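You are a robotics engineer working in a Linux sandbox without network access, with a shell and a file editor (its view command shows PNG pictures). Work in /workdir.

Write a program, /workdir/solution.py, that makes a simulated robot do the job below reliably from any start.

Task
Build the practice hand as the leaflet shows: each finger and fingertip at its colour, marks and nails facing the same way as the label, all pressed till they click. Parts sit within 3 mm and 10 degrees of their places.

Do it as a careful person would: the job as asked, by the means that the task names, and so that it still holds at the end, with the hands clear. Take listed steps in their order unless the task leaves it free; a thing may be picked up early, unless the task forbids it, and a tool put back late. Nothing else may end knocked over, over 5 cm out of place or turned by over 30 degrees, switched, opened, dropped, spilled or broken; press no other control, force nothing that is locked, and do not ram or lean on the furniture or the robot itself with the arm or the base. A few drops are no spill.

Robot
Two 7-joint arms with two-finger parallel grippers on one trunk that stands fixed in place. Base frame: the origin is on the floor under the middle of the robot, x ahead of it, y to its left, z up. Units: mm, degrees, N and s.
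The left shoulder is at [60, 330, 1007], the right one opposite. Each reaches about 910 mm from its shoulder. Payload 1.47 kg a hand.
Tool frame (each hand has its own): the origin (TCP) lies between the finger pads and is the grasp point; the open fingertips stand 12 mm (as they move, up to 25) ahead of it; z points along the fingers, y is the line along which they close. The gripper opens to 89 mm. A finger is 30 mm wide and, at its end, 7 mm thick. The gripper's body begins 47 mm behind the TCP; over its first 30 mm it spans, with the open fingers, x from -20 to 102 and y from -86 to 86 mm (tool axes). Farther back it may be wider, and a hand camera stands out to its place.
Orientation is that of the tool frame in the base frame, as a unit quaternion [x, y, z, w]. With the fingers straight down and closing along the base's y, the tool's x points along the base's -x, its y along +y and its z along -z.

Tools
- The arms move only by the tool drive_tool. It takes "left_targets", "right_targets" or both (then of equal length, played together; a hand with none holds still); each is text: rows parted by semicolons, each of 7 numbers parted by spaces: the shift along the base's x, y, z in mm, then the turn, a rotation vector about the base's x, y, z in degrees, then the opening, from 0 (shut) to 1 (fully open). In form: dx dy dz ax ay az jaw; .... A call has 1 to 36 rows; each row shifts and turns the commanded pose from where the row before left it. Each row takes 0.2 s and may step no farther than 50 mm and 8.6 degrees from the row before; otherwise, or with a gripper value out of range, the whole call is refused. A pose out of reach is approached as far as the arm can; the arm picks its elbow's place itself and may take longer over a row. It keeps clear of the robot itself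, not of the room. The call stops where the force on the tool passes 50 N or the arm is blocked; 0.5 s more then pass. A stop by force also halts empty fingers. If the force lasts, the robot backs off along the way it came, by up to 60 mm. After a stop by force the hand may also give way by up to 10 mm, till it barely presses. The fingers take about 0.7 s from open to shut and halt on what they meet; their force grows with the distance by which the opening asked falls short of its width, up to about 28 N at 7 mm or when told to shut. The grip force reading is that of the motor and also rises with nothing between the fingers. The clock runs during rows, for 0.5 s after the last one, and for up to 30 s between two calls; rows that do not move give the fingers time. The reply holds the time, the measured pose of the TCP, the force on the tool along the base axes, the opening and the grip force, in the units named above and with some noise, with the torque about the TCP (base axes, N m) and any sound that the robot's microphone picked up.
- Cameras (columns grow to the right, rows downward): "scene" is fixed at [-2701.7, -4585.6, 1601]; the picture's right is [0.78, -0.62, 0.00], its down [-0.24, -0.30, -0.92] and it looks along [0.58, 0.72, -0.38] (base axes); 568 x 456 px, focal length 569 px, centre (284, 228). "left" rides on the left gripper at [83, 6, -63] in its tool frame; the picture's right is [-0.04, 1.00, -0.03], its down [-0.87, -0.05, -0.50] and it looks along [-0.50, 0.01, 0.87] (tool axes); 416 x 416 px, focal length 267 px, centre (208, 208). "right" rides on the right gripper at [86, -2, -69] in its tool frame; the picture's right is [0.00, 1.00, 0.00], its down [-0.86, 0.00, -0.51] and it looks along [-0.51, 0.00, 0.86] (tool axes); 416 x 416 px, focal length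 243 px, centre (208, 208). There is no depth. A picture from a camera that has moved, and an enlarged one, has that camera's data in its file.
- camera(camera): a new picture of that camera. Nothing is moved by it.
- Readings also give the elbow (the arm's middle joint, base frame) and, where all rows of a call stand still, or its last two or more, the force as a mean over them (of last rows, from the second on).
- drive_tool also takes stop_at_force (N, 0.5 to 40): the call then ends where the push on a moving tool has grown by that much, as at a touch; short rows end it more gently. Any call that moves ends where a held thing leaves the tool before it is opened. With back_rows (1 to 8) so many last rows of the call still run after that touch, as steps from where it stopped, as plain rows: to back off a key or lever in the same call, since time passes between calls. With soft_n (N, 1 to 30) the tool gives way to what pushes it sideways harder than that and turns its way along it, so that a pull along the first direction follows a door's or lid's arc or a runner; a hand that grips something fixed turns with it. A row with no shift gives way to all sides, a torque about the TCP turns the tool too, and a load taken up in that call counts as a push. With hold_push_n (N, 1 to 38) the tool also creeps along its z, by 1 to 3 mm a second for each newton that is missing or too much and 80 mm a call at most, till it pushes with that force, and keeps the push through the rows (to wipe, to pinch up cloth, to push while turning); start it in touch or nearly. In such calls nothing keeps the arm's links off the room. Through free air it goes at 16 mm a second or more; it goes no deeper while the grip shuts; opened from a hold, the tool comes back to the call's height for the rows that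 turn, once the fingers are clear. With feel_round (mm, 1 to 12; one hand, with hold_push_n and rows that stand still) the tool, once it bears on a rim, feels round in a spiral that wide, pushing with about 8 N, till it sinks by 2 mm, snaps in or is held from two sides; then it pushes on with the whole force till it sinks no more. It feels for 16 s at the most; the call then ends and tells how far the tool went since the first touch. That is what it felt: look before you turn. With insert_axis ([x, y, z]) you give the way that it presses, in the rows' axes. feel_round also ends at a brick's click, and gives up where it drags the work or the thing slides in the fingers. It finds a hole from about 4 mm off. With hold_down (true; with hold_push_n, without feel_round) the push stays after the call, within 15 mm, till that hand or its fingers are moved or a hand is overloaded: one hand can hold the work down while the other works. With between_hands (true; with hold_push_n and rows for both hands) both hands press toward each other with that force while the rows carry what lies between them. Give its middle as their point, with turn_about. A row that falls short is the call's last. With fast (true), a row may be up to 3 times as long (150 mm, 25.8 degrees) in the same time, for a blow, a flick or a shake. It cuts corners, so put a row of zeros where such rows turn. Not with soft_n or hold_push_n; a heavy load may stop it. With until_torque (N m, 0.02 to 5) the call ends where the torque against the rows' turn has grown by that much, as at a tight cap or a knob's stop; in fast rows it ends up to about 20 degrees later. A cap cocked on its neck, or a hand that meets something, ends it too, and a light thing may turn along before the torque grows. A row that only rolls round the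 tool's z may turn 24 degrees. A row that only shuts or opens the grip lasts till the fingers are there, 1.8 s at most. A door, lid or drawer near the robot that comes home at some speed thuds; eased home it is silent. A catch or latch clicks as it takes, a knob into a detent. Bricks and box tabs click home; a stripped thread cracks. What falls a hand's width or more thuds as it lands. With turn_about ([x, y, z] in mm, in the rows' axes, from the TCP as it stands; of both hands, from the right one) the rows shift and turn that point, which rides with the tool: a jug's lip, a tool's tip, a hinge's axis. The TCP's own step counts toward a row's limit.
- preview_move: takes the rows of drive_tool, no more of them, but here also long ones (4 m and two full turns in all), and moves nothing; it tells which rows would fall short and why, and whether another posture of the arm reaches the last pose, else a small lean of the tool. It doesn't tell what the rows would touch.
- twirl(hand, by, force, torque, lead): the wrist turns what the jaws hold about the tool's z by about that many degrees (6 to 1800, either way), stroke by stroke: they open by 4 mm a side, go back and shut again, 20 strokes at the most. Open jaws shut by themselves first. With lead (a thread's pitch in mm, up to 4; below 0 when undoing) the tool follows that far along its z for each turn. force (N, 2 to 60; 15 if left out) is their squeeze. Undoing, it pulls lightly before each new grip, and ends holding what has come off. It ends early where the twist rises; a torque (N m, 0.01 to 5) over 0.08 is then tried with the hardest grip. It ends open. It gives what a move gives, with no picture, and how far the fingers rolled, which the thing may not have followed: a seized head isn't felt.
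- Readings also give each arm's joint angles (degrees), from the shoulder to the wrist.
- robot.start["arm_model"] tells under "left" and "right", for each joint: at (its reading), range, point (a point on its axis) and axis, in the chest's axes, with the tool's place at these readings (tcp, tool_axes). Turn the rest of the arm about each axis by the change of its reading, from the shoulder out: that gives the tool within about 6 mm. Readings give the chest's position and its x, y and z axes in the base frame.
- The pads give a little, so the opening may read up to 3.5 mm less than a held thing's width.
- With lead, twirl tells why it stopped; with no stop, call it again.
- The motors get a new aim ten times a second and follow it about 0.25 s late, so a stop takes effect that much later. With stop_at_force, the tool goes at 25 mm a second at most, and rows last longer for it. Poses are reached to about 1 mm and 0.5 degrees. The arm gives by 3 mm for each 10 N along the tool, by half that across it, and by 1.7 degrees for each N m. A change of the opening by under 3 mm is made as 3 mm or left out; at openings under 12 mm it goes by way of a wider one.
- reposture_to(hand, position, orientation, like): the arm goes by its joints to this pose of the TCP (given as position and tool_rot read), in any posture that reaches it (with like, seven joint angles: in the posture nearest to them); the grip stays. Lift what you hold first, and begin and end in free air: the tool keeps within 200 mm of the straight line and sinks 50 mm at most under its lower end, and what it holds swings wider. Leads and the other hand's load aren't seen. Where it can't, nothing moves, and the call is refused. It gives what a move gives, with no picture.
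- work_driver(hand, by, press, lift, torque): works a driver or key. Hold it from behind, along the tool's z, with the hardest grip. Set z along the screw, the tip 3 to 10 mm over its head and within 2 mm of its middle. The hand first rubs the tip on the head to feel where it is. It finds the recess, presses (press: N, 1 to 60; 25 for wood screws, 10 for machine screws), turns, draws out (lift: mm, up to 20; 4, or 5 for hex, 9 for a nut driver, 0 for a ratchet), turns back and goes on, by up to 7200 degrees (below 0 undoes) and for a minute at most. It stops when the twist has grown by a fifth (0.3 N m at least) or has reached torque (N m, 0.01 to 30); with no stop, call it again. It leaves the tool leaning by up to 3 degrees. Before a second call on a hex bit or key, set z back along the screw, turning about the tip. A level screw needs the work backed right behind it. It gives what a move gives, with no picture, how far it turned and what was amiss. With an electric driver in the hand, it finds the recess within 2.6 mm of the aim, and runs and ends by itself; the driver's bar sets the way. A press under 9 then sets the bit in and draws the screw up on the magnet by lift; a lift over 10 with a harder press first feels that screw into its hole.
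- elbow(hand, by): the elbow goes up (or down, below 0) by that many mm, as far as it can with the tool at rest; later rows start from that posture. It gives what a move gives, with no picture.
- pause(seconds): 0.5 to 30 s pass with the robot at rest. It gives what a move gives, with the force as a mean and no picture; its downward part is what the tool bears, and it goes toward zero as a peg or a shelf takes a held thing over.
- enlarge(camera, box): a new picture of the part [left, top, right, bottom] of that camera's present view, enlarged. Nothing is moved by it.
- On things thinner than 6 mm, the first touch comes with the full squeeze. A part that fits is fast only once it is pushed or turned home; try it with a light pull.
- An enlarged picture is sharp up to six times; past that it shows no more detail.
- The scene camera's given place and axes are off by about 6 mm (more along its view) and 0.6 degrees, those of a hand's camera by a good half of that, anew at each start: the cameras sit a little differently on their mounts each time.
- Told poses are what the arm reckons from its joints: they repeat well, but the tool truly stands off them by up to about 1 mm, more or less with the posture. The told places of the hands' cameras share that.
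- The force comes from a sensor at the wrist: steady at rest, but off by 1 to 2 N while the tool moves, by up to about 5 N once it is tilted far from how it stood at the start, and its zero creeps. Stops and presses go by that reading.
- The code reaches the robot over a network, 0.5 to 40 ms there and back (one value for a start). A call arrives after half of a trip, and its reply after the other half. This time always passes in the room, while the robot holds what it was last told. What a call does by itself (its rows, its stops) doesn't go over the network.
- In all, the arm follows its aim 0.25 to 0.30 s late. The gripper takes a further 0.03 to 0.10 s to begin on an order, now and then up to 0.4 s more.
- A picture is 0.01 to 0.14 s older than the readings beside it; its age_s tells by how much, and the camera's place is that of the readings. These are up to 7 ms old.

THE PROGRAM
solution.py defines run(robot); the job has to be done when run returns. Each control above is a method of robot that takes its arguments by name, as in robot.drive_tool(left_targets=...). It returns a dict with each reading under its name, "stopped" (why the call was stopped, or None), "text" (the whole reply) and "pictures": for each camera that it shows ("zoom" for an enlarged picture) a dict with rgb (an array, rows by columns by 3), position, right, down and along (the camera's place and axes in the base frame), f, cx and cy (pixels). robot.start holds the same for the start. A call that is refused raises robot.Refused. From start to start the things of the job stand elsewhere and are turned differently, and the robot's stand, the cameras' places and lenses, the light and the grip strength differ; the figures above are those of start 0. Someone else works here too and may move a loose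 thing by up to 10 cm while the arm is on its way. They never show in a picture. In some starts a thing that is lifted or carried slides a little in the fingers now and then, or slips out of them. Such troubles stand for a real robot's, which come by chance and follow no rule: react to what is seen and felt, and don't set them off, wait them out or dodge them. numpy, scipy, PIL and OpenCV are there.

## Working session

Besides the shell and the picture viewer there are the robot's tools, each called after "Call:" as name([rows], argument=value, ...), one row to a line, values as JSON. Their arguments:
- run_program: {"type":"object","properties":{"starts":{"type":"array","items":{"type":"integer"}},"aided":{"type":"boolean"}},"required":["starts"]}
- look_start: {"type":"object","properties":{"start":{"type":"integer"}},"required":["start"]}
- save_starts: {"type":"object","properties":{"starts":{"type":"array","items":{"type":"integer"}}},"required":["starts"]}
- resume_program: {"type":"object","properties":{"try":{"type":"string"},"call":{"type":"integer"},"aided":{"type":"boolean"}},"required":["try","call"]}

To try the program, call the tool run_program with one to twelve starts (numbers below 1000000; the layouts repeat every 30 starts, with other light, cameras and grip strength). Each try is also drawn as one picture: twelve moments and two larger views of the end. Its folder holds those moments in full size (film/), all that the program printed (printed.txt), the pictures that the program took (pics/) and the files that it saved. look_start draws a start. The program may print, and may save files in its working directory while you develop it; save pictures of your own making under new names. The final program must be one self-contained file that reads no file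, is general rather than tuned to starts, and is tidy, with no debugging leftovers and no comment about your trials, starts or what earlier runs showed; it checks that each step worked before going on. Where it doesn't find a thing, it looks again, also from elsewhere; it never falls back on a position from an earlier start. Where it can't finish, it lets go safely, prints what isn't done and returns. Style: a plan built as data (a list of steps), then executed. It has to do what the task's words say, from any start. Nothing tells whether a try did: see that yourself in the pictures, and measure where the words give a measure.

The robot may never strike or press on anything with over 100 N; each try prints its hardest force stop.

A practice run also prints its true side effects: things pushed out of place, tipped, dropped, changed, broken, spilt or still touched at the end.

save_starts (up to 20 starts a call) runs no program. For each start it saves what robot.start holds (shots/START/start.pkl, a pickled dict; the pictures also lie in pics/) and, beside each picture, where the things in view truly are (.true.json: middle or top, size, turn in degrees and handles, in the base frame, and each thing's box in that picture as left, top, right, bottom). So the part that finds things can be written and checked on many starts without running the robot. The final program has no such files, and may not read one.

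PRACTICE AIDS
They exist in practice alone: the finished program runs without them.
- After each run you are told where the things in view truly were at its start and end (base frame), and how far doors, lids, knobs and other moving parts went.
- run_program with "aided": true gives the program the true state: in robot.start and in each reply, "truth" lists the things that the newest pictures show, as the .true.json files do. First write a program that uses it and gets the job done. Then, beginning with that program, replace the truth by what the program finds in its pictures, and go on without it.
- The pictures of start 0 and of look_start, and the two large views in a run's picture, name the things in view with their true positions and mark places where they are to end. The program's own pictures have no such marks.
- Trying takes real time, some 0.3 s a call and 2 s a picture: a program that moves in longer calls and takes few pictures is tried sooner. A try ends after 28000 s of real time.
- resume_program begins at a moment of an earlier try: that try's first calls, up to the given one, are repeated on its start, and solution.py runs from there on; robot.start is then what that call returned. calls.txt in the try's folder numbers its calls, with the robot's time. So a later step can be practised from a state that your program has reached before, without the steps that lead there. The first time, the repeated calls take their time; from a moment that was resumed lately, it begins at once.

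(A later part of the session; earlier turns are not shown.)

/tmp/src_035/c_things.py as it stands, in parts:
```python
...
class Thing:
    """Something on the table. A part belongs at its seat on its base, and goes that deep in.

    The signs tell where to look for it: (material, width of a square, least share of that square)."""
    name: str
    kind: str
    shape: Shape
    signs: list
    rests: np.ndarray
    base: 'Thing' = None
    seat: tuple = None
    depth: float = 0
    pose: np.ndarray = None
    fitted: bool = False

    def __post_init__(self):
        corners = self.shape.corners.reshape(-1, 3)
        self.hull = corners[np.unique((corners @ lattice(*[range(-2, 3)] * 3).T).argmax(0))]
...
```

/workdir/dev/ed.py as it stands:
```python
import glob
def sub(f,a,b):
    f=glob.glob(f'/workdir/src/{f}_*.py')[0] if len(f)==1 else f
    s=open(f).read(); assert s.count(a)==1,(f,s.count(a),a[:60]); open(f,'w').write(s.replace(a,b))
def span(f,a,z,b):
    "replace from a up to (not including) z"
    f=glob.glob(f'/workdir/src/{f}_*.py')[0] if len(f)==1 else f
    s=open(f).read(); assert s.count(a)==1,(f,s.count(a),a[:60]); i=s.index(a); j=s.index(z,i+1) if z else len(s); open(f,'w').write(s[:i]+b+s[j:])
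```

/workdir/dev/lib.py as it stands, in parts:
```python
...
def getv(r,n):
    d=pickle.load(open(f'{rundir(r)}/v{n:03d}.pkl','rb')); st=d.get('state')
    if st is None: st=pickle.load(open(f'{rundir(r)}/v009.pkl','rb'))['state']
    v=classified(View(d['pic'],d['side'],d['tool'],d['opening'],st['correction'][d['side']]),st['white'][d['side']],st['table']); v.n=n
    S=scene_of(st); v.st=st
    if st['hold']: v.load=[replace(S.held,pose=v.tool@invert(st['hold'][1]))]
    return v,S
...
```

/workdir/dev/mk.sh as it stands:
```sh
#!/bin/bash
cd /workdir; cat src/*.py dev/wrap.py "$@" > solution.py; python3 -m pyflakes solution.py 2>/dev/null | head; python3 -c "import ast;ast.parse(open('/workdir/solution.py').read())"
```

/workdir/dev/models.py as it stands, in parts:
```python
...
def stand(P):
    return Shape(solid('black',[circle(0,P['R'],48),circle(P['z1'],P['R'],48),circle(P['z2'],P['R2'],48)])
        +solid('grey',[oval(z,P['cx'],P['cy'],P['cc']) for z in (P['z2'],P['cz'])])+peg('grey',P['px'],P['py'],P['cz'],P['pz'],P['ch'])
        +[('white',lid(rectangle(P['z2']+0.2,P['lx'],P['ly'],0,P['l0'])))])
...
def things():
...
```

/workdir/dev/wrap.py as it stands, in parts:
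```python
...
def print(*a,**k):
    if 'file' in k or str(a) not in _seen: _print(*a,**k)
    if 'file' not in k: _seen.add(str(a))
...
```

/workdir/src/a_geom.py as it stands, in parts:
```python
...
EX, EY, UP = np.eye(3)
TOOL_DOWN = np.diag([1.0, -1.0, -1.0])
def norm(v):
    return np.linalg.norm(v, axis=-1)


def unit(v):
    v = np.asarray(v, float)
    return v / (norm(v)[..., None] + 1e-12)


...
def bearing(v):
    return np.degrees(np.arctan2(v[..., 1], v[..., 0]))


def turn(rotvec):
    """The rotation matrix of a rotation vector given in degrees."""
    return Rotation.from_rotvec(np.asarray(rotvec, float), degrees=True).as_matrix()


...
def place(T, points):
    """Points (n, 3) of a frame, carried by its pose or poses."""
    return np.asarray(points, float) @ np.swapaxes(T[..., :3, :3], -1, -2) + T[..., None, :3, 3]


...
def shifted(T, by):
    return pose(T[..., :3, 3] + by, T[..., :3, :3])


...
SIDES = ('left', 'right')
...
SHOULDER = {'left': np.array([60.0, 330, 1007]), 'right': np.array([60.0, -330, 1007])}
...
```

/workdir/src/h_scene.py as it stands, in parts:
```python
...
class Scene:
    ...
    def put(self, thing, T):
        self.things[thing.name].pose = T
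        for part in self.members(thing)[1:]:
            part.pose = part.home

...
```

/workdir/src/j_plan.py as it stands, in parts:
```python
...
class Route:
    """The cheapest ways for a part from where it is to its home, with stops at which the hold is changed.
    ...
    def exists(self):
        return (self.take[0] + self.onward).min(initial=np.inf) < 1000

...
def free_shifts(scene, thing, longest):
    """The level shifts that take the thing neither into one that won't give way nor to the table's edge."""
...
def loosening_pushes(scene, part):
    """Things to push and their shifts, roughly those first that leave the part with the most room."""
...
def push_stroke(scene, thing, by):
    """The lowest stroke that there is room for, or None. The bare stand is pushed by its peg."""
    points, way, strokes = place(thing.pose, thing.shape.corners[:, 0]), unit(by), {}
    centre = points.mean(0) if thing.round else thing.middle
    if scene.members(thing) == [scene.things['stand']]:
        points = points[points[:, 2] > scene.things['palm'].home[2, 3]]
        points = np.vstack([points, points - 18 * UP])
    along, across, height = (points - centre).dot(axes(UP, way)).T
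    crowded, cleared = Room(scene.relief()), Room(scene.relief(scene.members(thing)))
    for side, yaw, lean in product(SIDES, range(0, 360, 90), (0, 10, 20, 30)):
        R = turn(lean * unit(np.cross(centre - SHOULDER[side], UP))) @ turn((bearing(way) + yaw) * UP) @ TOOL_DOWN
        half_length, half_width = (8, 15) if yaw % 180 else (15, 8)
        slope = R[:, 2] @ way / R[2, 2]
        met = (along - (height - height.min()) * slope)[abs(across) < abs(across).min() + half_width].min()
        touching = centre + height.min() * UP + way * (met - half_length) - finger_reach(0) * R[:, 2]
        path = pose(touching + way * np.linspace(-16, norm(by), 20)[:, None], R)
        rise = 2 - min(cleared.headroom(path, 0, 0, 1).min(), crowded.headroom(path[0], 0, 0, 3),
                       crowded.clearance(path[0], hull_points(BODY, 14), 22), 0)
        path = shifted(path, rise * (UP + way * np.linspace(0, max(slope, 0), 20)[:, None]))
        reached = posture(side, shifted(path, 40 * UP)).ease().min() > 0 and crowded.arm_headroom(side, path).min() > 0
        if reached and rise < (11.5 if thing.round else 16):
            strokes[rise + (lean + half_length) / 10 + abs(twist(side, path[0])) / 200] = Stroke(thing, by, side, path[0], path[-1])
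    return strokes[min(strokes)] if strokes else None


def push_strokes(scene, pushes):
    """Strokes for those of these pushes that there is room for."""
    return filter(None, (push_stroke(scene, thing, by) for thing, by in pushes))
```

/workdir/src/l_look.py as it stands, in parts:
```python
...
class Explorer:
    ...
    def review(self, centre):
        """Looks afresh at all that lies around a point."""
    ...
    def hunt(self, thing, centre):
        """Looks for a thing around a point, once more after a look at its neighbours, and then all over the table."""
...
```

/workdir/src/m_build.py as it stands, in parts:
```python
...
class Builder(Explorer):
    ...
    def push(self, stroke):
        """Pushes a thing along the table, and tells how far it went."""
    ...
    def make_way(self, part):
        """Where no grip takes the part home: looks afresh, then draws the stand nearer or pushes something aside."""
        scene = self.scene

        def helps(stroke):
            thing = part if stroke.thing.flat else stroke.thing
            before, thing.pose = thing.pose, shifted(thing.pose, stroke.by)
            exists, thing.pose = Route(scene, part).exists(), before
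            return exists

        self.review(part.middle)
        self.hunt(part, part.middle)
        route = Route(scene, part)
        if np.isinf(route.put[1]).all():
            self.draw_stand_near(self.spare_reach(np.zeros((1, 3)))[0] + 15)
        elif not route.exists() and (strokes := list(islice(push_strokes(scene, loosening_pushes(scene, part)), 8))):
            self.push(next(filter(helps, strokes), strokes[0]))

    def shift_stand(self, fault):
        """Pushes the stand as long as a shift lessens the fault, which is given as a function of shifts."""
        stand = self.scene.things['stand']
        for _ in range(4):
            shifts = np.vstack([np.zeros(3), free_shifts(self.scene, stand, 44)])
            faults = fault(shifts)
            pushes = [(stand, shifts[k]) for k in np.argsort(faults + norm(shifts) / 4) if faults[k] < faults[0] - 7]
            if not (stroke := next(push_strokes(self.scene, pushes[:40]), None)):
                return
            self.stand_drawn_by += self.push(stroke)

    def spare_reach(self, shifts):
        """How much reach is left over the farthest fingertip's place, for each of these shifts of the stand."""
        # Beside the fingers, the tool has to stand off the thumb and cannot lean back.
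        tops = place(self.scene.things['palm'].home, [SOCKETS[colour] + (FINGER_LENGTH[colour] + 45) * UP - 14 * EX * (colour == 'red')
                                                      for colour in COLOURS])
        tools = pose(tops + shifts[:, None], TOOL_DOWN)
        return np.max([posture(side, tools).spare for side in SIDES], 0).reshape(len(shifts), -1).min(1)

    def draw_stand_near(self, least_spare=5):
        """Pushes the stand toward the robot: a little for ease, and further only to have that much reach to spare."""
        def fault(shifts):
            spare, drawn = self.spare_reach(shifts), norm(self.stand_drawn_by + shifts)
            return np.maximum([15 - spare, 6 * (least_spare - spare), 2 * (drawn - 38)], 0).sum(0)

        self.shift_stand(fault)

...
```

```bash
cd /workdir && export OMP_NUM_THREADS=1 && cat > /tmp/e3.py <<'EOF'
exec(open('/workdir/dev/ed.py').read())
sub('/workdir/src/c_things.py',"base: 'Thing' = None","base: object = None")
sub('j',"""    for side, yaw, lean in product(SIDES, range(0, 360, 90), (0, 10, 20, 30)):
        R = turn(lean * unit(np.cross(centre - SHOULDER[side], UP))) @ turn((bearing(way) + yaw) * UP) @ TOOL_DOWN
""","""    for side, yaw, lean in product(SIDES, range(0, 360, 90), (0, 10, 20, 30, -20, -40)):
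        # The tool leans toward its shoulder, or away from the stand.
        toward = SHOULDER[side] if lean >= 0 else scene.things['stand'].middle
        R = turn(lean * unit(np.cross(centre - toward, UP))) @ turn((bearing(way) + yaw) * UP) @ TOOL_DOWN
""")
sub('j',"(lean + half_length) / 10","(abs(lean) + half_length) / 10")
span('m','        """Where no grip takes the part home: looks','    def shift_stand','''        """Where no grip takes the part home: looks afresh, then pushes the stand or something else to a better place."""
        scene = self.scene

        def helps(stroke):
            thing = part if stroke.thing.flat else stroke.thing
            before, thing.pose = thing.pose, shifted(thing.pose, stroke.by)
            exists, thing.pose = Route(scene, part).exists(), before
            return exists

        def overhang(shifts):
            distance = norm((scene.things['stand'].middle + shifts - part.middle)[:, :2])
            return np.maximum([120 - distance, 2 * (norm(self.stand_drawn_by + shifts) - 60)], 0).sum(0)

        self.review(part.middle)
        self.hunt(part, part.middle)
        route = Route(scene, part)
        if route.exists():
            return
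        if np.isinf(route.put[1]).all():
            self.draw_stand_near(self.spare_reach(np.zeros((1, 3)))[0] + 15)
        elif strokes := list(islice(push_strokes(scene, loosening_pushes(scene, part)), 8)):
            self.push(next(filter(helps, strokes), strokes[0]))
        else:
            self.shift_stand(overhang)

''')
EOF
python3 /tmp/e3.py; python3 dev/t_col2.py; cat > /tmp/t7.py <<'EOF'
exec(open('/workdir/dev/lib.py').read())
v,S=getv('037_start46',116); p=S.things['yellow tip']; st=S.things['stand']
t=time.time()
for k in islice(push_strokes(S,loosening_pushes(S,p)),8): print(k.thing.name,k.by,k.side,k.start[:3,2])
print(time.time()-t)
shifts=np.vstack([np.zeros(3),free_shifts(S,st,44)]); f=np.maximum(120-norm((st.middle+shifts-p.middle)[:,:2]),0)
pushes=[(st,shifts[k]) for k in np.argsort(f+norm(shifts)/4) if f[k]<f[0]-7]
k=next(push_strokes(S,pushes[:40]),None); print(len(pushes),k and (k.by,k.side,k.start[:3,2]),time.time()-t)
EOF
python3 /tmp/t7.py
```

```text
red 595 mean 0.93 p2,5,20 [0.51 0.68 0.9 ] {'red': 0.93, 'pink': 0.03, 'cream': 0.02, 'board': 0.02}
yellow 608 mean 0.96 p2,5,20 [0.55 0.78 0.96] {'yellow': 0.96, 'cream': 0.03}
teal 477 mean 0.91 p2,5,20 [0.34 0.57 0.84] {'teal': 0.91, 'cream': 0.03, 'table': 0.06}
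purple 589 mean 0.94 p2,5,20 [0.53 0.67 0.91] {'purple': 0.94, 'pink': 0.01, 'board': 0.01, 'table': 0.02}
pink 600 mean 0.87 p2,5,20 [0.35 0.54 0.78] {'red': 0.02, 'pink': 0.87, 'board': 0.09}
cream 3963 mean 0.94 p2,5,20 [0.6  0.75 0.9 ] {'cream': 0.94, 'board': 0.02, 'table': 0.03}
board 680 mean 0.93 p2,5,20 [0.75 0.84 0.91] {'pink': 0.01, 'board': 0.93, 'table': 0.04}
30.802149057388306
110 (array([43.33,  7.64,  0.  ]), 'right', array([ 0.25,  0.23, -0.94])) 31.558576583862305
```

```bash
cd /workdir && dev/mk.sh && cp -r src /tmp/src_038
```

```text
(no output)
```

Call:
run_program(starts=[70,71,72,73,105,77,78,79,93,95,96,98], aided=true)

```text
start 70: the program ran to its end; ended at 2632 s after 1063 calls; force stops 0; side effects: none; picture: runs/038_start70/film.png
truly, at the start (base frame, mm): practice hand stand middle [711.0, 72.0, 792.0], turned -80.0 degrees; plastic palm middle [736.0, 368.0, 791.0], turned 15.0 degrees; plastic thumb middle [635.0, -180.0, 783.0], turned 108.0 degrees; plastic index finger middle [691.0, -72.0, 811.0], turned -89.0 degrees; plastic long finger middle [695.0, -272.0, 816.0], turned 91.0 degrees; plastic ring finger middle [692.0, -122.0, 813.0], turned -98.0 degrees; plastic little finger middle [787.0, -111.0, 777.0], turned 32.0 degrees; red fingertip middle [596.0, -90.0, 783.0], turned 127.0 degrees; yellow fingertip middle [600.0, -305.0, 783.0], turned 11.0 degrees; teal fingertip middle [648.0, -91.0, 783.0], turned 137.0 degrees; purple fingertip middle [539.0, -248.0, 777.0], turned 57.0 degrees; pink fingertip middle [565.0, -179.0, 783.0], turned -114.0 degrees; pink parts board middle [653.0, -173.0, 778.0], turned -89.0 degrees; grey parts board middle [711.0, 326.0, 778.0], turned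 -158.0 degrees
truly, at the end (base frame, mm): practice hand stand middle [674.0, 90.0, 792.0], turned -80.0 degrees; plastic palm middle [671.0, 106.0, 849.0], turned -79.0 degrees; plastic thumb middle [662.0, 156.0, 876.0], turned -83.0 degrees; plastic index finger middle [668.0, 124.0, 928.0], turned -80.0 degrees; plastic long finger middle [672.0, 101.0, 933.0], turned -78.0 degrees; plastic ring finger middle [676.0, 79.0, 930.0], turned -78.0 degrees; plastic little finger middle [680.0, 56.0, 923.0], turned -79.0 degrees; red fingertip middle [662.0, 156.0, 913.0], turned -82.0 degrees; yellow fingertip middle [668.0, 124.0, 973.0], turned -79.0 degrees; teal fingertip middle [672.0, 102.0, 982.0], turned -80.0 degrees; purple fingertip middle [676.0, 78.0, 977.0], turned -79.0 degrees; pink fingertip middle [680.0, 56.0, 962.0], turned -80.0 degrees
truly, parts that move: acetone pump slides from 0 (shut) to 8 (open) mm: -0 at the start, -0 to -0 on the way, -0 at the end
teal finger: it has shifted in the grip
red finger: the rack has moved
red finger: it would not go in
teal tip: the teal tip is no longer in the grip
teal tip: there was no room to take it
yellow tip: the yellow tip is no longer in the grip
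red tip: it did not click
red tip: the grip missed it
real 3264s cpu 494s 276MB

start 71: the program ran to its end; ended at 1163 s after 468 calls; force stops 0; side effects: none; picture: runs/038_start71/film.png
truly, at the start (base frame, mm): practice hand stand middle [514.0, 237.0, 773.0], turned -88.0 degrees; plastic palm middle [527.0, 455.0, 812.0], turned 87.0 degrees; plastic thumb middle [663.0, -15.0, 765.0], turned -9.0 degrees; plastic index finger middle [541.0, 108.0, 765.0], turned 17.0 degrees; plastic long finger middle [654.0, -84.0, 797.0], turned -70.0 degrees; plastic ring finger middle [603.0, 57.0, 795.0], turned 117.0 degrees; plastic little finger middle [585.0, -30.0, 765.0], turned -39.0 degrees; red fingertip middle [502.0, 35.0, 774.0], turned 111.0 degrees; yellow fingertip middle [527.0, -135.0, 761.0], turned -127.0 degrees; teal fingertip middle [496.0, 101.0, 764.0], turned 62.0 degrees; purple fingertip middle [538.0, -72.0, 764.0], turned 14.0 degrees; pink fingertip middle [557.0, 5.0, 774.0], turned 123.0 degrees; pink parts board middle [583.0, -4.0, 760.0], turned -70.0 degrees; grey parts board middle [562.0, 474.0, 759.0], turned -55.0 degrees; gel brush middle [692.0, 122.0, 755.0], turned -68.0 degrees; cotton pad middle [781.0, -35.0, 754.0], its own corners [[746.0, -12.0, 753.0], [755.0, -61.0, 753.0], [816.0, -57.0, 753.0], [806.0, -8.0, 753.0]], 100% lying open
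truly, at the end (base frame, mm): practice hand stand middle [513.0, 237.0, 773.0], turned -87.0 degrees; plastic palm middle [512.0, 253.0, 830.0], turned -87.0 degrees; plastic thumb middle [510.0, 304.0, 858.0], turned -88.0 degrees; plastic index finger middle [511.0, 272.0, 910.0], turned -87.0 degrees; plastic long finger middle [513.0, 249.0, 914.0], turned -87.0 degrees; plastic ring finger middle [514.0, 226.0, 912.0], turned -87.0 degrees; plastic little finger middle [515.0, 203.0, 904.0], turned -86.0 degrees; red fingertip middle [509.0, 305.0, 895.0], turned -88.0 degrees; yellow fingertip middle [511.0, 271.0, 954.0], turned -85.0 degrees; teal fingertip middle [512.0, 248.0, 963.0], turned -86.0 degrees; purple fingertip middle [514.0, 225.0, 958.0], turned -87.0 degrees; pink fingertip middle [515.0, 203.0, 943.0], turned -87.0 degrees; grey parts board middle [562.0, 474.0, 759.0], turned -55.0 degrees
truly, parts that move: acetone pump slides from 0 (shut) to 8 (open) mm: -0 at the start, -0 to -0 on the way, -0 at the end
real 1720s cpu 234s 249MB

start 72: the program ran to its end; ended at 1421 s after 589 calls; force stops 0; side effects: none; picture: runs/038_start72/film.png
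truly, at the start (base frame, mm): practice hand stand middle [640.0, 282.0, 777.0], turned -67.0 degrees; plastic palm middle [544.0, 430.0, 776.0], turned -91.0 degrees; plastic thumb middle [664.0, -82.0, 768.0], turned -93.0 degrees; plastic index finger middle [648.0, 138.0, 769.0], turned -169.0 degrees; plastic long finger middle [689.0, 89.0, 801.0], turned 87.0 degrees; plastic ring finger middle [704.0, -60.0, 798.0], turned 98.0 degrees; plastic little finger middle [658.0, 31.0, 768.0], turned -31.0 degrees; red fingertip middle [590.0, 92.0, 768.0], turned -135.0 degrees; yellow fingertip middle [555.0, -89.0, 762.0], turned -174.0 degrees; teal fingertip middle [552.0, 157.0, 762.0], turned -31.0 degrees; purple fingertip middle [586.0, -38.0, 768.0], turned -84.0 degrees; pink fingertip middle [571.0, 34.0, 768.0], turned -150.0 degrees; pink parts board middle [654.0, 35.0, 763.0], turned -84.0 degrees; grey parts board middle [587.0, 471.0, 763.0], turned -110.0 degrees
truly, at the end (base frame, mm): practice hand stand middle [642.0, 283.0, 777.0], turned -62.0 degrees; plastic palm middle [634.0, 297.0, 834.0], turned -62.0 degrees; plastic thumb middle [610.0, 343.0, 861.0], turned -63.0 degrees; plastic index finger middle [625.0, 314.0, 913.0], turned -62.0 degrees; plastic long finger middle [636.0, 294.0, 918.0], turned -62.0 degrees; plastic ring finger middle [647.0, 273.0, 915.0], turned -62.0 degrees; plastic little finger middle [658.0, 253.0, 908.0], turned -60.0 degrees; red fingertip middle [610.0, 343.0, 898.0], turned -63.0 degrees; yellow fingertip middle [625.0, 314.0, 958.0], turned -63.0 degrees; teal fingertip middle [636.0, 293.0, 966.0], turned -61.0 degrees; purple fingertip middle [647.0, 273.0, 962.0], turned -61.0 degrees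; pink fingertip middle [658.0, 253.0, 946.0], turned -62.0 degrees; grey parts board middle [587.0, 471.0, 763.0], turned -110.0 degrees
real 2067s cpu 267s 250MB

start 73: the program ran to its end; ended at 1016 s after 419 calls; force stops 0; side effects: none; picture: runs/038_start73/film.png
truly, at the start (base frame, mm): practice hand stand middle [652.0, -29.0, 778.0], turned -71.0 degrees; plastic palm middle [722.0, 100.0, 817.0], turned 165.0 degrees; plastic thumb middle [738.0, -189.0, 764.0], turned -171.0 degrees; plastic index finger middle [618.0, -220.0, 796.0], turned 67.0 degrees; plastic long finger middle [612.0, -367.0, 802.0], turned -101.0 degrees; plastic ring finger middle [651.0, -171.0, 799.0], turned -107.0 degrees; plastic little finger middle [700.0, -317.0, 764.0], turned -64.0 degrees; red fingertip middle [573.0, -209.0, 778.0], turned 78.0 degrees; yellow fingertip middle [561.0, -361.0, 769.0], turned 74.0 degrees; teal fingertip middle [580.0, -294.0, 769.0], turned 20.0 degrees; purple fingertip middle [582.0, -170.0, 769.0], turned -102.0 degrees; pink fingertip middle [534.0, -233.0, 769.0], turned 37.0 degrees; pink parts board middle [592.0, -262.0, 764.0], turned -101.0 degrees; instrument tray middle [714.0, -639.0, 770.0], turned -138.0 degrees; cotton pad middle [780.0, -447.0, 758.0], its own corners [[750.0, -417.0, 758.0], [748.0, -467.0, 758.0], [808.0, -478.0, 758.0], [810.0, -427.0, 758.0]], 100% lying open; cotton pad middle [796.0, -380.0, 758.0], its own corners [[772.0, -345.0, 758.0], [762.0, -394.0, 758.0], [819.0, -415.0, 758.0], [830.0, -366.0, 758.0]], 100% lying open
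truly, at the end (base frame, mm): practice hand stand middle [651.0, -29.0, 778.0], turned -70.0 degrees; plastic palm middle [646.0, -14.0, 835.0], turned -70.0 degrees; plastic thumb middle [629.0, 35.0, 862.0], turned -71.0 degrees; plastic index finger middle [640.0, 4.0, 914.0], turned -70.0 degrees; plastic long finger middle [648.0, -18.0, 919.0], turned -69.0 degrees; plastic ring finger middle [655.0, -39.0, 916.0], turned -70.0 degrees; plastic little finger middle [663.0, -61.0, 909.0], turned -71.0 degrees; red fingertip middle [628.0, 35.0, 899.0], turned -70.0 degrees; yellow fingertip middle [640.0, 3.0, 959.0], turned -70.0 degrees; teal fingertip middle [647.0, -18.0, 968.0], turned -68.0 degrees; purple fingertip middle [655.0, -40.0, 963.0], turned -70.0 degrees; pink fingertip middle [663.0, -61.0, 948.0], turned -70.0 degrees
truly, parts that move: acetone pump slides from 0 (shut) to 8 (open) mm: -0 at the start, -0 to -0 on the way, -0 at the end
purple tip: the purple tip is no longer in the grip
real 1593s cpu 206s 252MB

start 105: the program ran to its end; ended at 1734 s after 686 calls; force stops 0; side effects: none; picture: runs/038_start105/film.png
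truly, at the start (base frame, mm): practice hand stand middle [695.0, 114.0, 789.0], turned 165.0 degrees; plastic palm middle [644.0, 419.0, 789.0], turned -53.0 degrees; plastic thumb middle [779.0, -83.0, 775.0], turned 145.0 degrees; plastic index finger middle [720.0, -14.0, 781.0], turned -3.0 degrees; plastic long finger middle [703.0, -229.0, 813.0], turned 93.0 degrees; plastic ring finger middle [696.0, -79.0, 811.0], turned -87.0 degrees; plastic little finger middle [734.0, -159.0, 781.0], turned -140.0 degrees; red fingertip middle [617.0, -22.0, 780.0], turned 54.0 degrees; yellow fingertip middle [654.0, -204.0, 780.0], turned 62.0 degrees; teal fingertip middle [585.0, -130.0, 780.0], turned -83.0 degrees; purple fingertip middle [607.0, -201.0, 790.0], turned 96.0 degrees; pink fingertip middle [631.0, -58.0, 780.0], turned 123.0 degrees; pink parts board middle [658.0, -131.0, 776.0], turned -87.0 degrees
truly, at the end (base frame, mm): practice hand stand middle [659.0, 130.0, 789.0], turned 161.0 degrees; plastic palm middle [674.0, 125.0, 846.0], turned 161.0 degrees; plastic thumb middle [723.0, 108.0, 874.0], turned 160.0 degrees; plastic index finger middle [692.0, 118.0, 926.0], turned 161.0 degrees; plastic long finger middle [670.0, 126.0, 930.0], turned 161.0 degrees; plastic ring finger middle [649.0, 133.0, 928.0], turned 162.0 degrees; plastic little finger middle [627.0, 141.0, 920.0], turned 161.0 degrees; red fingertip middle [723.0, 108.0, 910.0], turned 161.0 degrees; yellow fingertip middle [692.0, 119.0, 970.0], turned 161.0 degrees; teal fingertip middle [670.0, 126.0, 979.0], turned 159.0 degrees; purple fingertip middle [649.0, 134.0, 974.0], turned 161.0 degrees; pink fingertip middle [628.0, 141.0, 960.0], turned 161.0 degrees
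truly, parts that move: acetone pump slides from 0 (shut) to 8 (open) mm: -0 at the start, -0 to -0 on the way, -0 at the end
yellow finger: the yellow finger is no longer in the grip
real 2335s cpu 291s 268MB

start 77: the program ran to its end; ended at 2774 s after 1018 calls; force stops 0; side effects: none; picture: runs/038_start77/film.png
truly, at the start (base frame, mm): practice hand stand middle [592.0, 92.0, 774.0], turned 76.0 degrees; plastic palm middle [697.0, 332.0, 774.0], turned -154.0 degrees; plastic thumb middle [564.0, -255.0, 760.0], turned -106.0 degrees; plastic index finger middle [622.0, -33.0, 766.0], turned -101.0 degrees; plastic long finger middle [716.0, -237.0, 798.0], turned 98.0 degrees; plastic ring finger middle [694.0, -88.0, 796.0], turned -82.0 degrees; plastic little finger middle [732.0, -154.0, 766.0], turned 164.0 degrees; red fingertip middle [606.0, -111.0, 765.0], turned -173.0 degrees; yellow fingertip middle [574.0, -66.0, 765.0], turned -140.0 degrees; teal fingertip middle [624.0, -182.0, 765.0], turned 83.0 degrees; purple fingertip middle [562.0, -173.0, 759.0], turned 110.0 degrees; pink fingertip middle [615.0, -229.0, 765.0], turned 138.0 degrees; grey parts board middle [674.0, 280.0, 760.0], turned -98.0 degrees; pink parts board middle [662.0, -144.0, 761.0], turned -82.0 degrees
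truly, at the end (base frame, mm): practice hand stand middle [599.0, 102.0, 774.0], turned 78.0 degrees; plastic palm middle [596.0, 87.0, 831.0], turned 78.0 degrees; plastic thumb middle [586.0, 37.0, 859.0], turned 78.0 degrees; plastic index finger middle [593.0, 69.0, 911.0], turned 78.0 degrees; plastic long finger middle [597.0, 91.0, 915.0], turned 78.0 degrees; plastic ring finger middle [602.0, 114.0, 913.0], turned 79.0 degrees; plastic little finger middle [606.0, 136.0, 905.0], turned 78.0 degrees; red fingertip middle [586.0, 36.0, 895.0], turned 77.0 degrees; yellow fingertip middle [593.0, 68.0, 955.0], turned 78.0 degrees; teal fingertip middle [597.0, 91.0, 964.0], turned 79.0 degrees; purple fingertip middle [602.0, 114.0, 959.0], turned 77.0 degrees; pink fingertip middle [607.0, 137.0, 944.0], turned 78.0 degrees
yellow finger: the pads met something on their way down
yellow finger: the yellow finger is no longer in the grip
pink finger: there was no room to take it
teal tip: the teal tip is no longer in the grip
teal tip: there was no room to take it
real 3869s cpu 997s 289MB

start 78: the program ran to its end; ended at 1560 s after 634 calls; force stops 0; side effects: none; picture: runs/038_start78/film.png
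truly, at the start (base frame, mm): practice hand stand middle [647.0, 114.0, 792.0], turned -105.0 degrees; plastic palm middle [632.0, 344.0, 791.0], turned 101.0 degrees; plastic thumb middle [551.0, -205.0, 784.0], turned 13.0 degrees; plastic index finger middle [729.0, -47.0, 778.0], turned 141.0 degrees; plastic long finger middle [611.0, -224.0, 816.0], turned -97.0 degrees; plastic ring finger middle [639.0, -76.0, 813.0], turned 79.0 degrees; plastic little finger middle [657.0, -174.0, 783.0], turned 158.0 degrees; red fingertip middle [580.0, -66.0, 783.0], turned 13.0 degrees; yellow fingertip middle [578.0, -200.0, 783.0], turned 69.0 degrees; teal fingertip middle [507.0, -185.0, 783.0], turned 144.0 degrees; purple fingertip middle [544.0, -5.0, 783.0], turned 57.0 degrees; pink fingertip middle [529.0, -73.0, 783.0], turned -88.0 degrees; pink parts board middle [590.0, -118.0, 778.0], turned -101.0 degrees
truly, at the end (base frame, mm): practice hand stand middle [654.0, 113.0, 792.0], turned -110.0 degrees; plastic palm middle [660.0, 127.0, 849.0], turned -110.0 degrees; plastic thumb middle [677.0, 176.0, 877.0], turned -110.0 degrees; plastic index finger middle [666.0, 145.0, 929.0], turned -109.0 degrees; plastic long finger middle [658.0, 123.0, 933.0], turned -110.0 degrees; plastic ring finger middle [650.0, 102.0, 931.0], turned -108.0 degrees; plastic little finger middle [643.0, 80.0, 923.0], turned -110.0 degrees; red fingertip middle [677.0, 176.0, 913.0], turned -110.0 degrees; yellow fingertip middle [666.0, 145.0, 973.0], turned -109.0 degrees; teal fingertip middle [658.0, 124.0, 982.0], turned -110.0 degrees; purple fingertip middle [650.0, 102.0, 977.0], turned -109.0 degrees; pink fingertip middle [642.0, 80.0, 962.0], turned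 -108.0 degrees
truly, parts that move: acetone pump slides from 0 (shut) to 8 (open) mm: -0 at the start, -0 to -0 on the way, -0 at the end
palm: the stand has moved
pink finger: it would not go in
pink finger: it has shifted in the grip
yellow tip: it has shifted in the grip
real 2232s cpu 294s 258MB

start 79: the program ran to its end; ended at 995 s after 400 calls; force stops 0; side effects: ph long on the floor; picture: runs/038_start79/film.png
truly, at the start (base frame, mm): practice hand stand middle [720.0, 101.0, 777.0], turned -83.0 degrees; plastic palm middle [748.0, 227.0, 816.0], turned 167.0 degrees; plastic thumb middle [633.0, -317.0, 763.0], turned -98.0 degrees; plastic index finger middle [764.0, -17.0, 766.0], turned 48.0 degrees; plastic long finger middle [710.0, -215.0, 801.0], turned 86.0 degrees; plastic ring finger middle [708.0, -65.0, 798.0], turned 91.0 degrees; plastic little finger middle [680.0, -169.0, 768.0], turned 164.0 degrees; red fingertip middle [635.0, -177.0, 768.0], turned -115.0 degrees; yellow fingertip middle [681.0, -84.0, 768.0], turned 168.0 degrees; teal fingertip middle [595.0, -77.0, 768.0], turned -119.0 degrees; purple fingertip middle [597.0, -208.0, 768.0], turned 178.0 degrees; pink fingertip middle [669.0, -31.0, 768.0], turned 62.0 degrees; pink parts board middle [669.0, -116.0, 763.0], turned -89.0 degrees
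truly, at the end (base frame, mm): practice hand stand middle [680.0, 109.0, 777.0], turned -93.0 degrees; plastic palm middle [681.0, 125.0, 834.0], turned -93.0 degrees; plastic index finger middle [764.0, -17.0, 766.0], turned 48.0 degrees; plastic long finger middle [443.0, 52.0, 3.0], turned 126.0 degrees; plastic little finger middle [680.0, -169.0, 768.0], turned 164.0 degrees; red fingertip middle [635.0, -177.0, 768.0], turned -115.0 degrees; teal fingertip middle [595.0, -77.0, 768.0], turned -119.0 degrees; purple fingertip middle [597.0, -208.0, 768.0], turned 178.0 degrees; pink fingertip middle [669.0, -31.0, 768.0], turned 62.0 degrees
truly, parts that move: acetone pump slides from 0 (shut) to 8 (open) mm: -0 at the start, -0 to -0 on the way, -0 at the end
Stopped: the rack is nowhere to be seen. Not done: fit part teal finger, fit part yellow finger, fit part red finger, fit part pink finger, fit part purple finger, fit part teal tip, fit part yellow tip, fit part red tip, fit part pink tip, fit part purple tip, put stand back, inspect
real 1262s cpu 135s 249MB

start 93: the program ran to its end; ended at 1221 s after 498 calls; force stops 0; side effects: none; picture: runs/038_start93/film.png
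truly, at the start (base frame, mm): practice hand stand middle [614.0, -6.0, 786.0], turned 80.0 degrees; plastic palm middle [656.0, 244.0, 786.0], turned -128.0 degrees; plastic thumb middle [596.0, -294.0, 778.0], turned -15.0 degrees; plastic index finger middle [713.0, -154.0, 777.0], turned 83.0 degrees; plastic long finger middle [600.0, -356.0, 810.0], turned 80.0 degrees; plastic ring finger middle [647.0, -214.0, 808.0], turned -114.0 degrees; plastic little finger middle [708.0, -271.0, 772.0], turned -101.0 degrees; red fingertip middle [562.0, -207.0, 787.0], turned -78.0 degrees; yellow fingertip middle [484.0, -369.0, 771.0], turned -122.0 degrees; teal fingertip middle [565.0, -145.0, 777.0], turned -75.0 degrees; purple fingertip middle [518.0, -200.0, 777.0], turned -117.0 degrees; pink fingertip middle [544.0, -253.0, 777.0], turned -120.0 degrees; pink parts board middle [593.0, -249.0, 773.0], turned -108.0 degrees; grey parts board middle [669.0, 173.0, 772.0], turned -78.0 degrees
truly, at the end (base frame, mm): practice hand stand middle [614.0, -4.0, 786.0], turned 82.0 degrees; plastic palm middle [612.0, -20.0, 843.0], turned 82.0 degrees; plastic thumb middle [604.0, -70.0, 871.0], turned 83.0 degrees; plastic index finger middle [609.0, -38.0, 923.0], turned 83.0 degrees; plastic long finger middle [612.0, -15.0, 927.0], turned 81.0 degrees; plastic ring finger middle [615.0, 7.0, 925.0], turned 81.0 degrees; plastic little finger middle [619.0, 30.0, 917.0], turned 83.0 degrees; red fingertip middle [605.0, -71.0, 907.0], turned 82.0 degrees; yellow fingertip middle [609.0, -39.0, 967.0], turned 80.0 degrees; teal fingertip middle [613.0, -15.0, 976.0], turned 83.0 degrees; purple fingertip middle [616.0, 8.0, 971.0], turned 82.0 degrees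; pink fingertip middle [619.0, 30.0, 956.0], turned 82.0 degrees
truly, parts that move: acetone pump slides from 0 (shut) to 8 (open) mm: -0 at the start, -0 to -0 on the way, -0 at the end
pink finger: it has shifted in the grip
yellow tip: the yellow tip is no longer in the grip
real 1873s cpu 238s 252MB

start 95: the program ran to its end; ended at 1255 s after 502 calls; force stops 0; side effects: none; picture: runs/038_start95/film.png
truly, at the start (base frame, mm): practice hand stand middle [609.0, 174.0, 782.0], turned -156.0 degrees; plastic palm middle [643.0, 391.0, 781.0], turned 110.0 degrees; plastic thumb middle [528.0, -129.0, 773.0], turned -31.0 degrees; plastic index finger middle [691.0, -51.0, 773.0], turned -139.0 degrees; plastic long finger middle [613.0, -258.0, 806.0], turned 82.0 degrees; plastic ring finger middle [648.0, -113.0, 803.0], turned 80.0 degrees; plastic little finger middle [684.0, -138.0, 773.0], turned -18.0 degrees; red fingertip middle [546.0, -204.0, 782.0], turned 88.0 degrees; yellow fingertip middle [507.0, -202.0, 773.0], turned -131.0 degrees; teal fingertip middle [617.0, -81.0, 773.0], turned -137.0 degrees; purple fingertip middle [573.0, -67.0, 782.0], turned -113.0 degrees; pink fingertip middle [572.0, -159.0, 773.0], turned 84.0 degrees; pink parts board middle [598.0, -152.0, 768.0], turned -104.0 degrees
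truly, at the end (base frame, mm): practice hand stand middle [609.0, 175.0, 782.0], turned -155.0 degrees; plastic palm middle [623.0, 181.0, 839.0], turned -155.0 degrees; plastic thumb middle [670.0, 203.0, 866.0], turned -155.0 degrees; plastic index finger middle [640.0, 189.0, 918.0], turned -153.0 degrees; plastic long finger middle [619.0, 179.0, 923.0], turned -154.0 degrees; plastic ring finger middle [598.0, 170.0, 920.0], turned -155.0 degrees; plastic little finger middle [577.0, 160.0, 913.0], turned -154.0 degrees; red fingertip middle [670.0, 203.0, 903.0], turned -154.0 degrees; yellow fingertip middle [640.0, 190.0, 962.0], turned -154.0 degrees; teal fingertip middle [619.0, 180.0, 971.0], turned -155.0 degrees; purple fingertip middle [598.0, 170.0, 967.0], turned -155.0 degrees; pink fingertip middle [578.0, 160.0, 952.0], turned -156.0 degrees
truly, parts that move: acetone pump slides from 0 (shut) to 8 (open) mm: -0 at the start, -0 to -0 on the way, -0 at the end
real 1838s cpu 231s 259MB

start 96: the program ran to its end; ended at 1327 s after 552 calls; force stops 0; side effects: gel brush was pushed out of place; picture: runs/038_start96/film.png
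truly, at the start (base frame, mm): practice hand stand middle [641.0, 114.0, 782.0], turned 87.0 degrees; plastic palm middle [625.0, 392.0, 781.0], turned -133.0 degrees; plastic thumb middle [535.0, -113.0, 773.0], turned -83.0 degrees; plastic index finger middle [692.0, -9.0, 774.0], turned -10.0 degrees; plastic long finger middle [634.0, -68.0, 805.0], turned -85.0 degrees; plastic ring finger middle [654.0, -110.0, 803.0], turned 77.0 degrees; plastic little finger middle [646.0, -210.0, 796.0], turned -86.0 degrees; red fingertip middle [547.0, -233.0, 773.0], turned -63.0 degrees; yellow fingertip middle [593.0, -154.0, 773.0], turned -118.0 degrees; teal fingertip middle [586.0, -16.0, 782.0], turned -79.0 degrees; purple fingertip middle [557.0, -66.0, 773.0], turned -160.0 degrees; pink fingertip middle [611.0, -188.0, 773.0], turned -125.0 degrees; pink parts board middle [614.0, -107.0, 768.0], turned -94.0 degrees
truly, at the end (base frame, mm): practice hand stand middle [641.0, 113.0, 782.0], turned 87.0 degrees; plastic palm middle [640.0, 98.0, 839.0], turned 86.0 degrees; plastic thumb middle [637.0, 47.0, 867.0], turned 85.0 degrees; plastic index finger middle [639.0, 79.0, 919.0], turned 86.0 degrees; plastic long finger middle [641.0, 102.0, 923.0], turned 87.0 degrees; plastic ring finger middle [642.0, 125.0, 921.0], turned 86.0 degrees; plastic little finger middle [643.0, 148.0, 913.0], turned 84.0 degrees; red fingertip middle [637.0, 47.0, 903.0], turned 84.0 degrees; yellow fingertip middle [639.0, 79.0, 963.0], turned 86.0 degrees; teal fingertip middle [641.0, 102.0, 972.0], turned 87.0 degrees; purple fingertip middle [642.0, 125.0, 967.0], turned 86.0 degrees; pink fingertip middle [644.0, 148.0, 952.0], turned 85.0 degrees
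The teal finger clicked, but it does not look right in its place.
real 1955s cpu 254s 256MB

start 98: the program ran to its end; ended at 1530 s after 610 calls; force stops 0; side effects: none; picture: runs/038_start98/film.png
truly, at the start (base frame, mm): practice hand stand middle [682.0, 114.0, 776.0], turned 84.0 degrees; plastic palm middle [650.0, 353.0, 776.0], turned -20.0 degrees; plastic thumb middle [740.0, -50.0, 762.0], turned -32.0 degrees; plastic index finger middle [748.0, -5.0, 762.0], turned -97.0 degrees; plastic long finger middle [717.0, -240.0, 800.0], turned -75.0 degrees; plastic ring finger middle [679.0, -95.0, 797.0], turned 105.0 degrees; plastic little finger middle [663.0, -167.0, 768.0], turned -167.0 degrees; red fingertip middle [581.0, -101.0, 767.0], turned 63.0 degrees; yellow fingertip middle [546.0, -251.0, 761.0], turned -178.0 degrees; teal fingertip middle [571.0, -75.0, 767.0], turned -103.0 degrees; purple fingertip middle [584.0, -191.0, 767.0], turned 119.0 degrees; pink fingertip middle [609.0, -179.0, 776.0], turned 81.0 degrees; pink parts board middle [653.0, -154.0, 762.0], turned -75.0 degrees; grey parts board middle [662.0, 291.0, 762.0], turned -91.0 degrees
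truly, at the end (base frame, mm): practice hand stand middle [684.0, 114.0, 776.0], turned 83.0 degrees; plastic palm middle [682.0, 98.0, 833.0], turned 83.0 degrees; plastic thumb middle [675.0, 47.0, 861.0], turned 84.0 degrees; plastic index finger middle [679.0, 79.0, 913.0], turned 84.0 degrees; plastic long finger middle [682.0, 102.0, 917.0], turned 83.0 degrees; plastic ring finger middle [685.0, 125.0, 915.0], turned 84.0 degrees; plastic little finger middle [688.0, 148.0, 907.0], turned 83.0 degrees; red fingertip middle [676.0, 47.0, 897.0], turned 83.0 degrees; yellow fingertip middle [680.0, 79.0, 957.0], turned 83.0 degrees; teal fingertip middle [683.0, 102.0, 966.0], turned 83.0 degrees; purple fingertip middle [686.0, 125.0, 961.0], turned 83.0 degrees; pink fingertip middle [688.0, 149.0, 946.0], turned 83.0 degrees
truly, parts that move: acetone pump slides from 0 (shut) to 8 (open) mm: -0 at the start, -0 to -0 on the way, -0 at the end
teal tip: there was no room to take it
teal tip: it has shifted in the grip
purple tip: it has shifted in the grip
real 2177s cpu 297s 275MB
```

```bash
cd /workdir; ls; ls src dev; wc -l src/*.py; ls runs | tail -15
```

```text
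dev
pics
runs
shots
solution.py
src
start0
dev:
base0.py
base1.py
cal.pkl
collect.py
ds.py
ed.py
found_0.pkl
found_1.pkl
found_2.pkl
found_3.pkl
found_4.pkl
found_40.pkl
found_41.pkl
found_42.pkl
found_43.pkl
found_44.pkl
found_45.pkl
found_46.pkl
found_47.pkl
found_48.pkl
found_49.pkl
found_5.pkl
found_6.pkl
found_7.pkl
found_8.pkl
found_9.pkl
ins.py
inst_0.pkl
inst_1.pkl
inst_2.pkl
inst_3.pkl
inst_4.pkl
inst_40.pkl
inst_41.pkl
inst_42.pkl
inst_43.pkl
inst_44.pkl
inst_45.pkl
inst_46.pkl
inst_47.pkl
inst_48.pkl
inst_49.pkl
inst_5.pkl
inst_6.pkl
inst_7.pkl
inst_8.pkl
inst_9.pkl
kin.py
lg.sh
lib.py
lr.sh
mk.sh
models.py
mont.py
palm.py
par.sh
params.py
rect.py
refine.py
res.py
sv.py
t_big.py
t_cal.py
t_cal2.py
t_col.py
t_col2.py
t_find.py
t_inh.py
t_inst.py
t_leaf.py
t_looks.py
t_noway.py
t_pad.py
t_plan.py
t_ref.py
t_show.py
t_tones.py
t_v.py
t_wrist.py
truths.pkl
truthtab.py
wrap.py

src:
a_geom.py
b_views.py
c_shapes.py
c_things.py
d_render.py
e_fit.py
f_calib.py
g_find.py
h_scene.py
i_room.py
j_plan.py
k_arms.py
l_look.py
m_build.py
   216 src/a_geom.py
    62 src/b_views.py
    92 src/c_shapes.py
   109 src/c_things.py
    79 src/d_render.py
   134 src/e_fit.py
    89 src/f_calib.py
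   141 src/g_find.py
   214 src/h_scene.py
    74 src/i_room.py
   239 src/j_plan.py
   111 src/k_arms.py
   174 src/l_look.py
   355 src/m_build.py
  2089 total
037_start91
037_start92
037_start97
038_start105
038_start70
038_start71
038_start72
038_start73
038_start77
038_start78
038_start79
038_start93
038_start95
038_start96
038_start98
```

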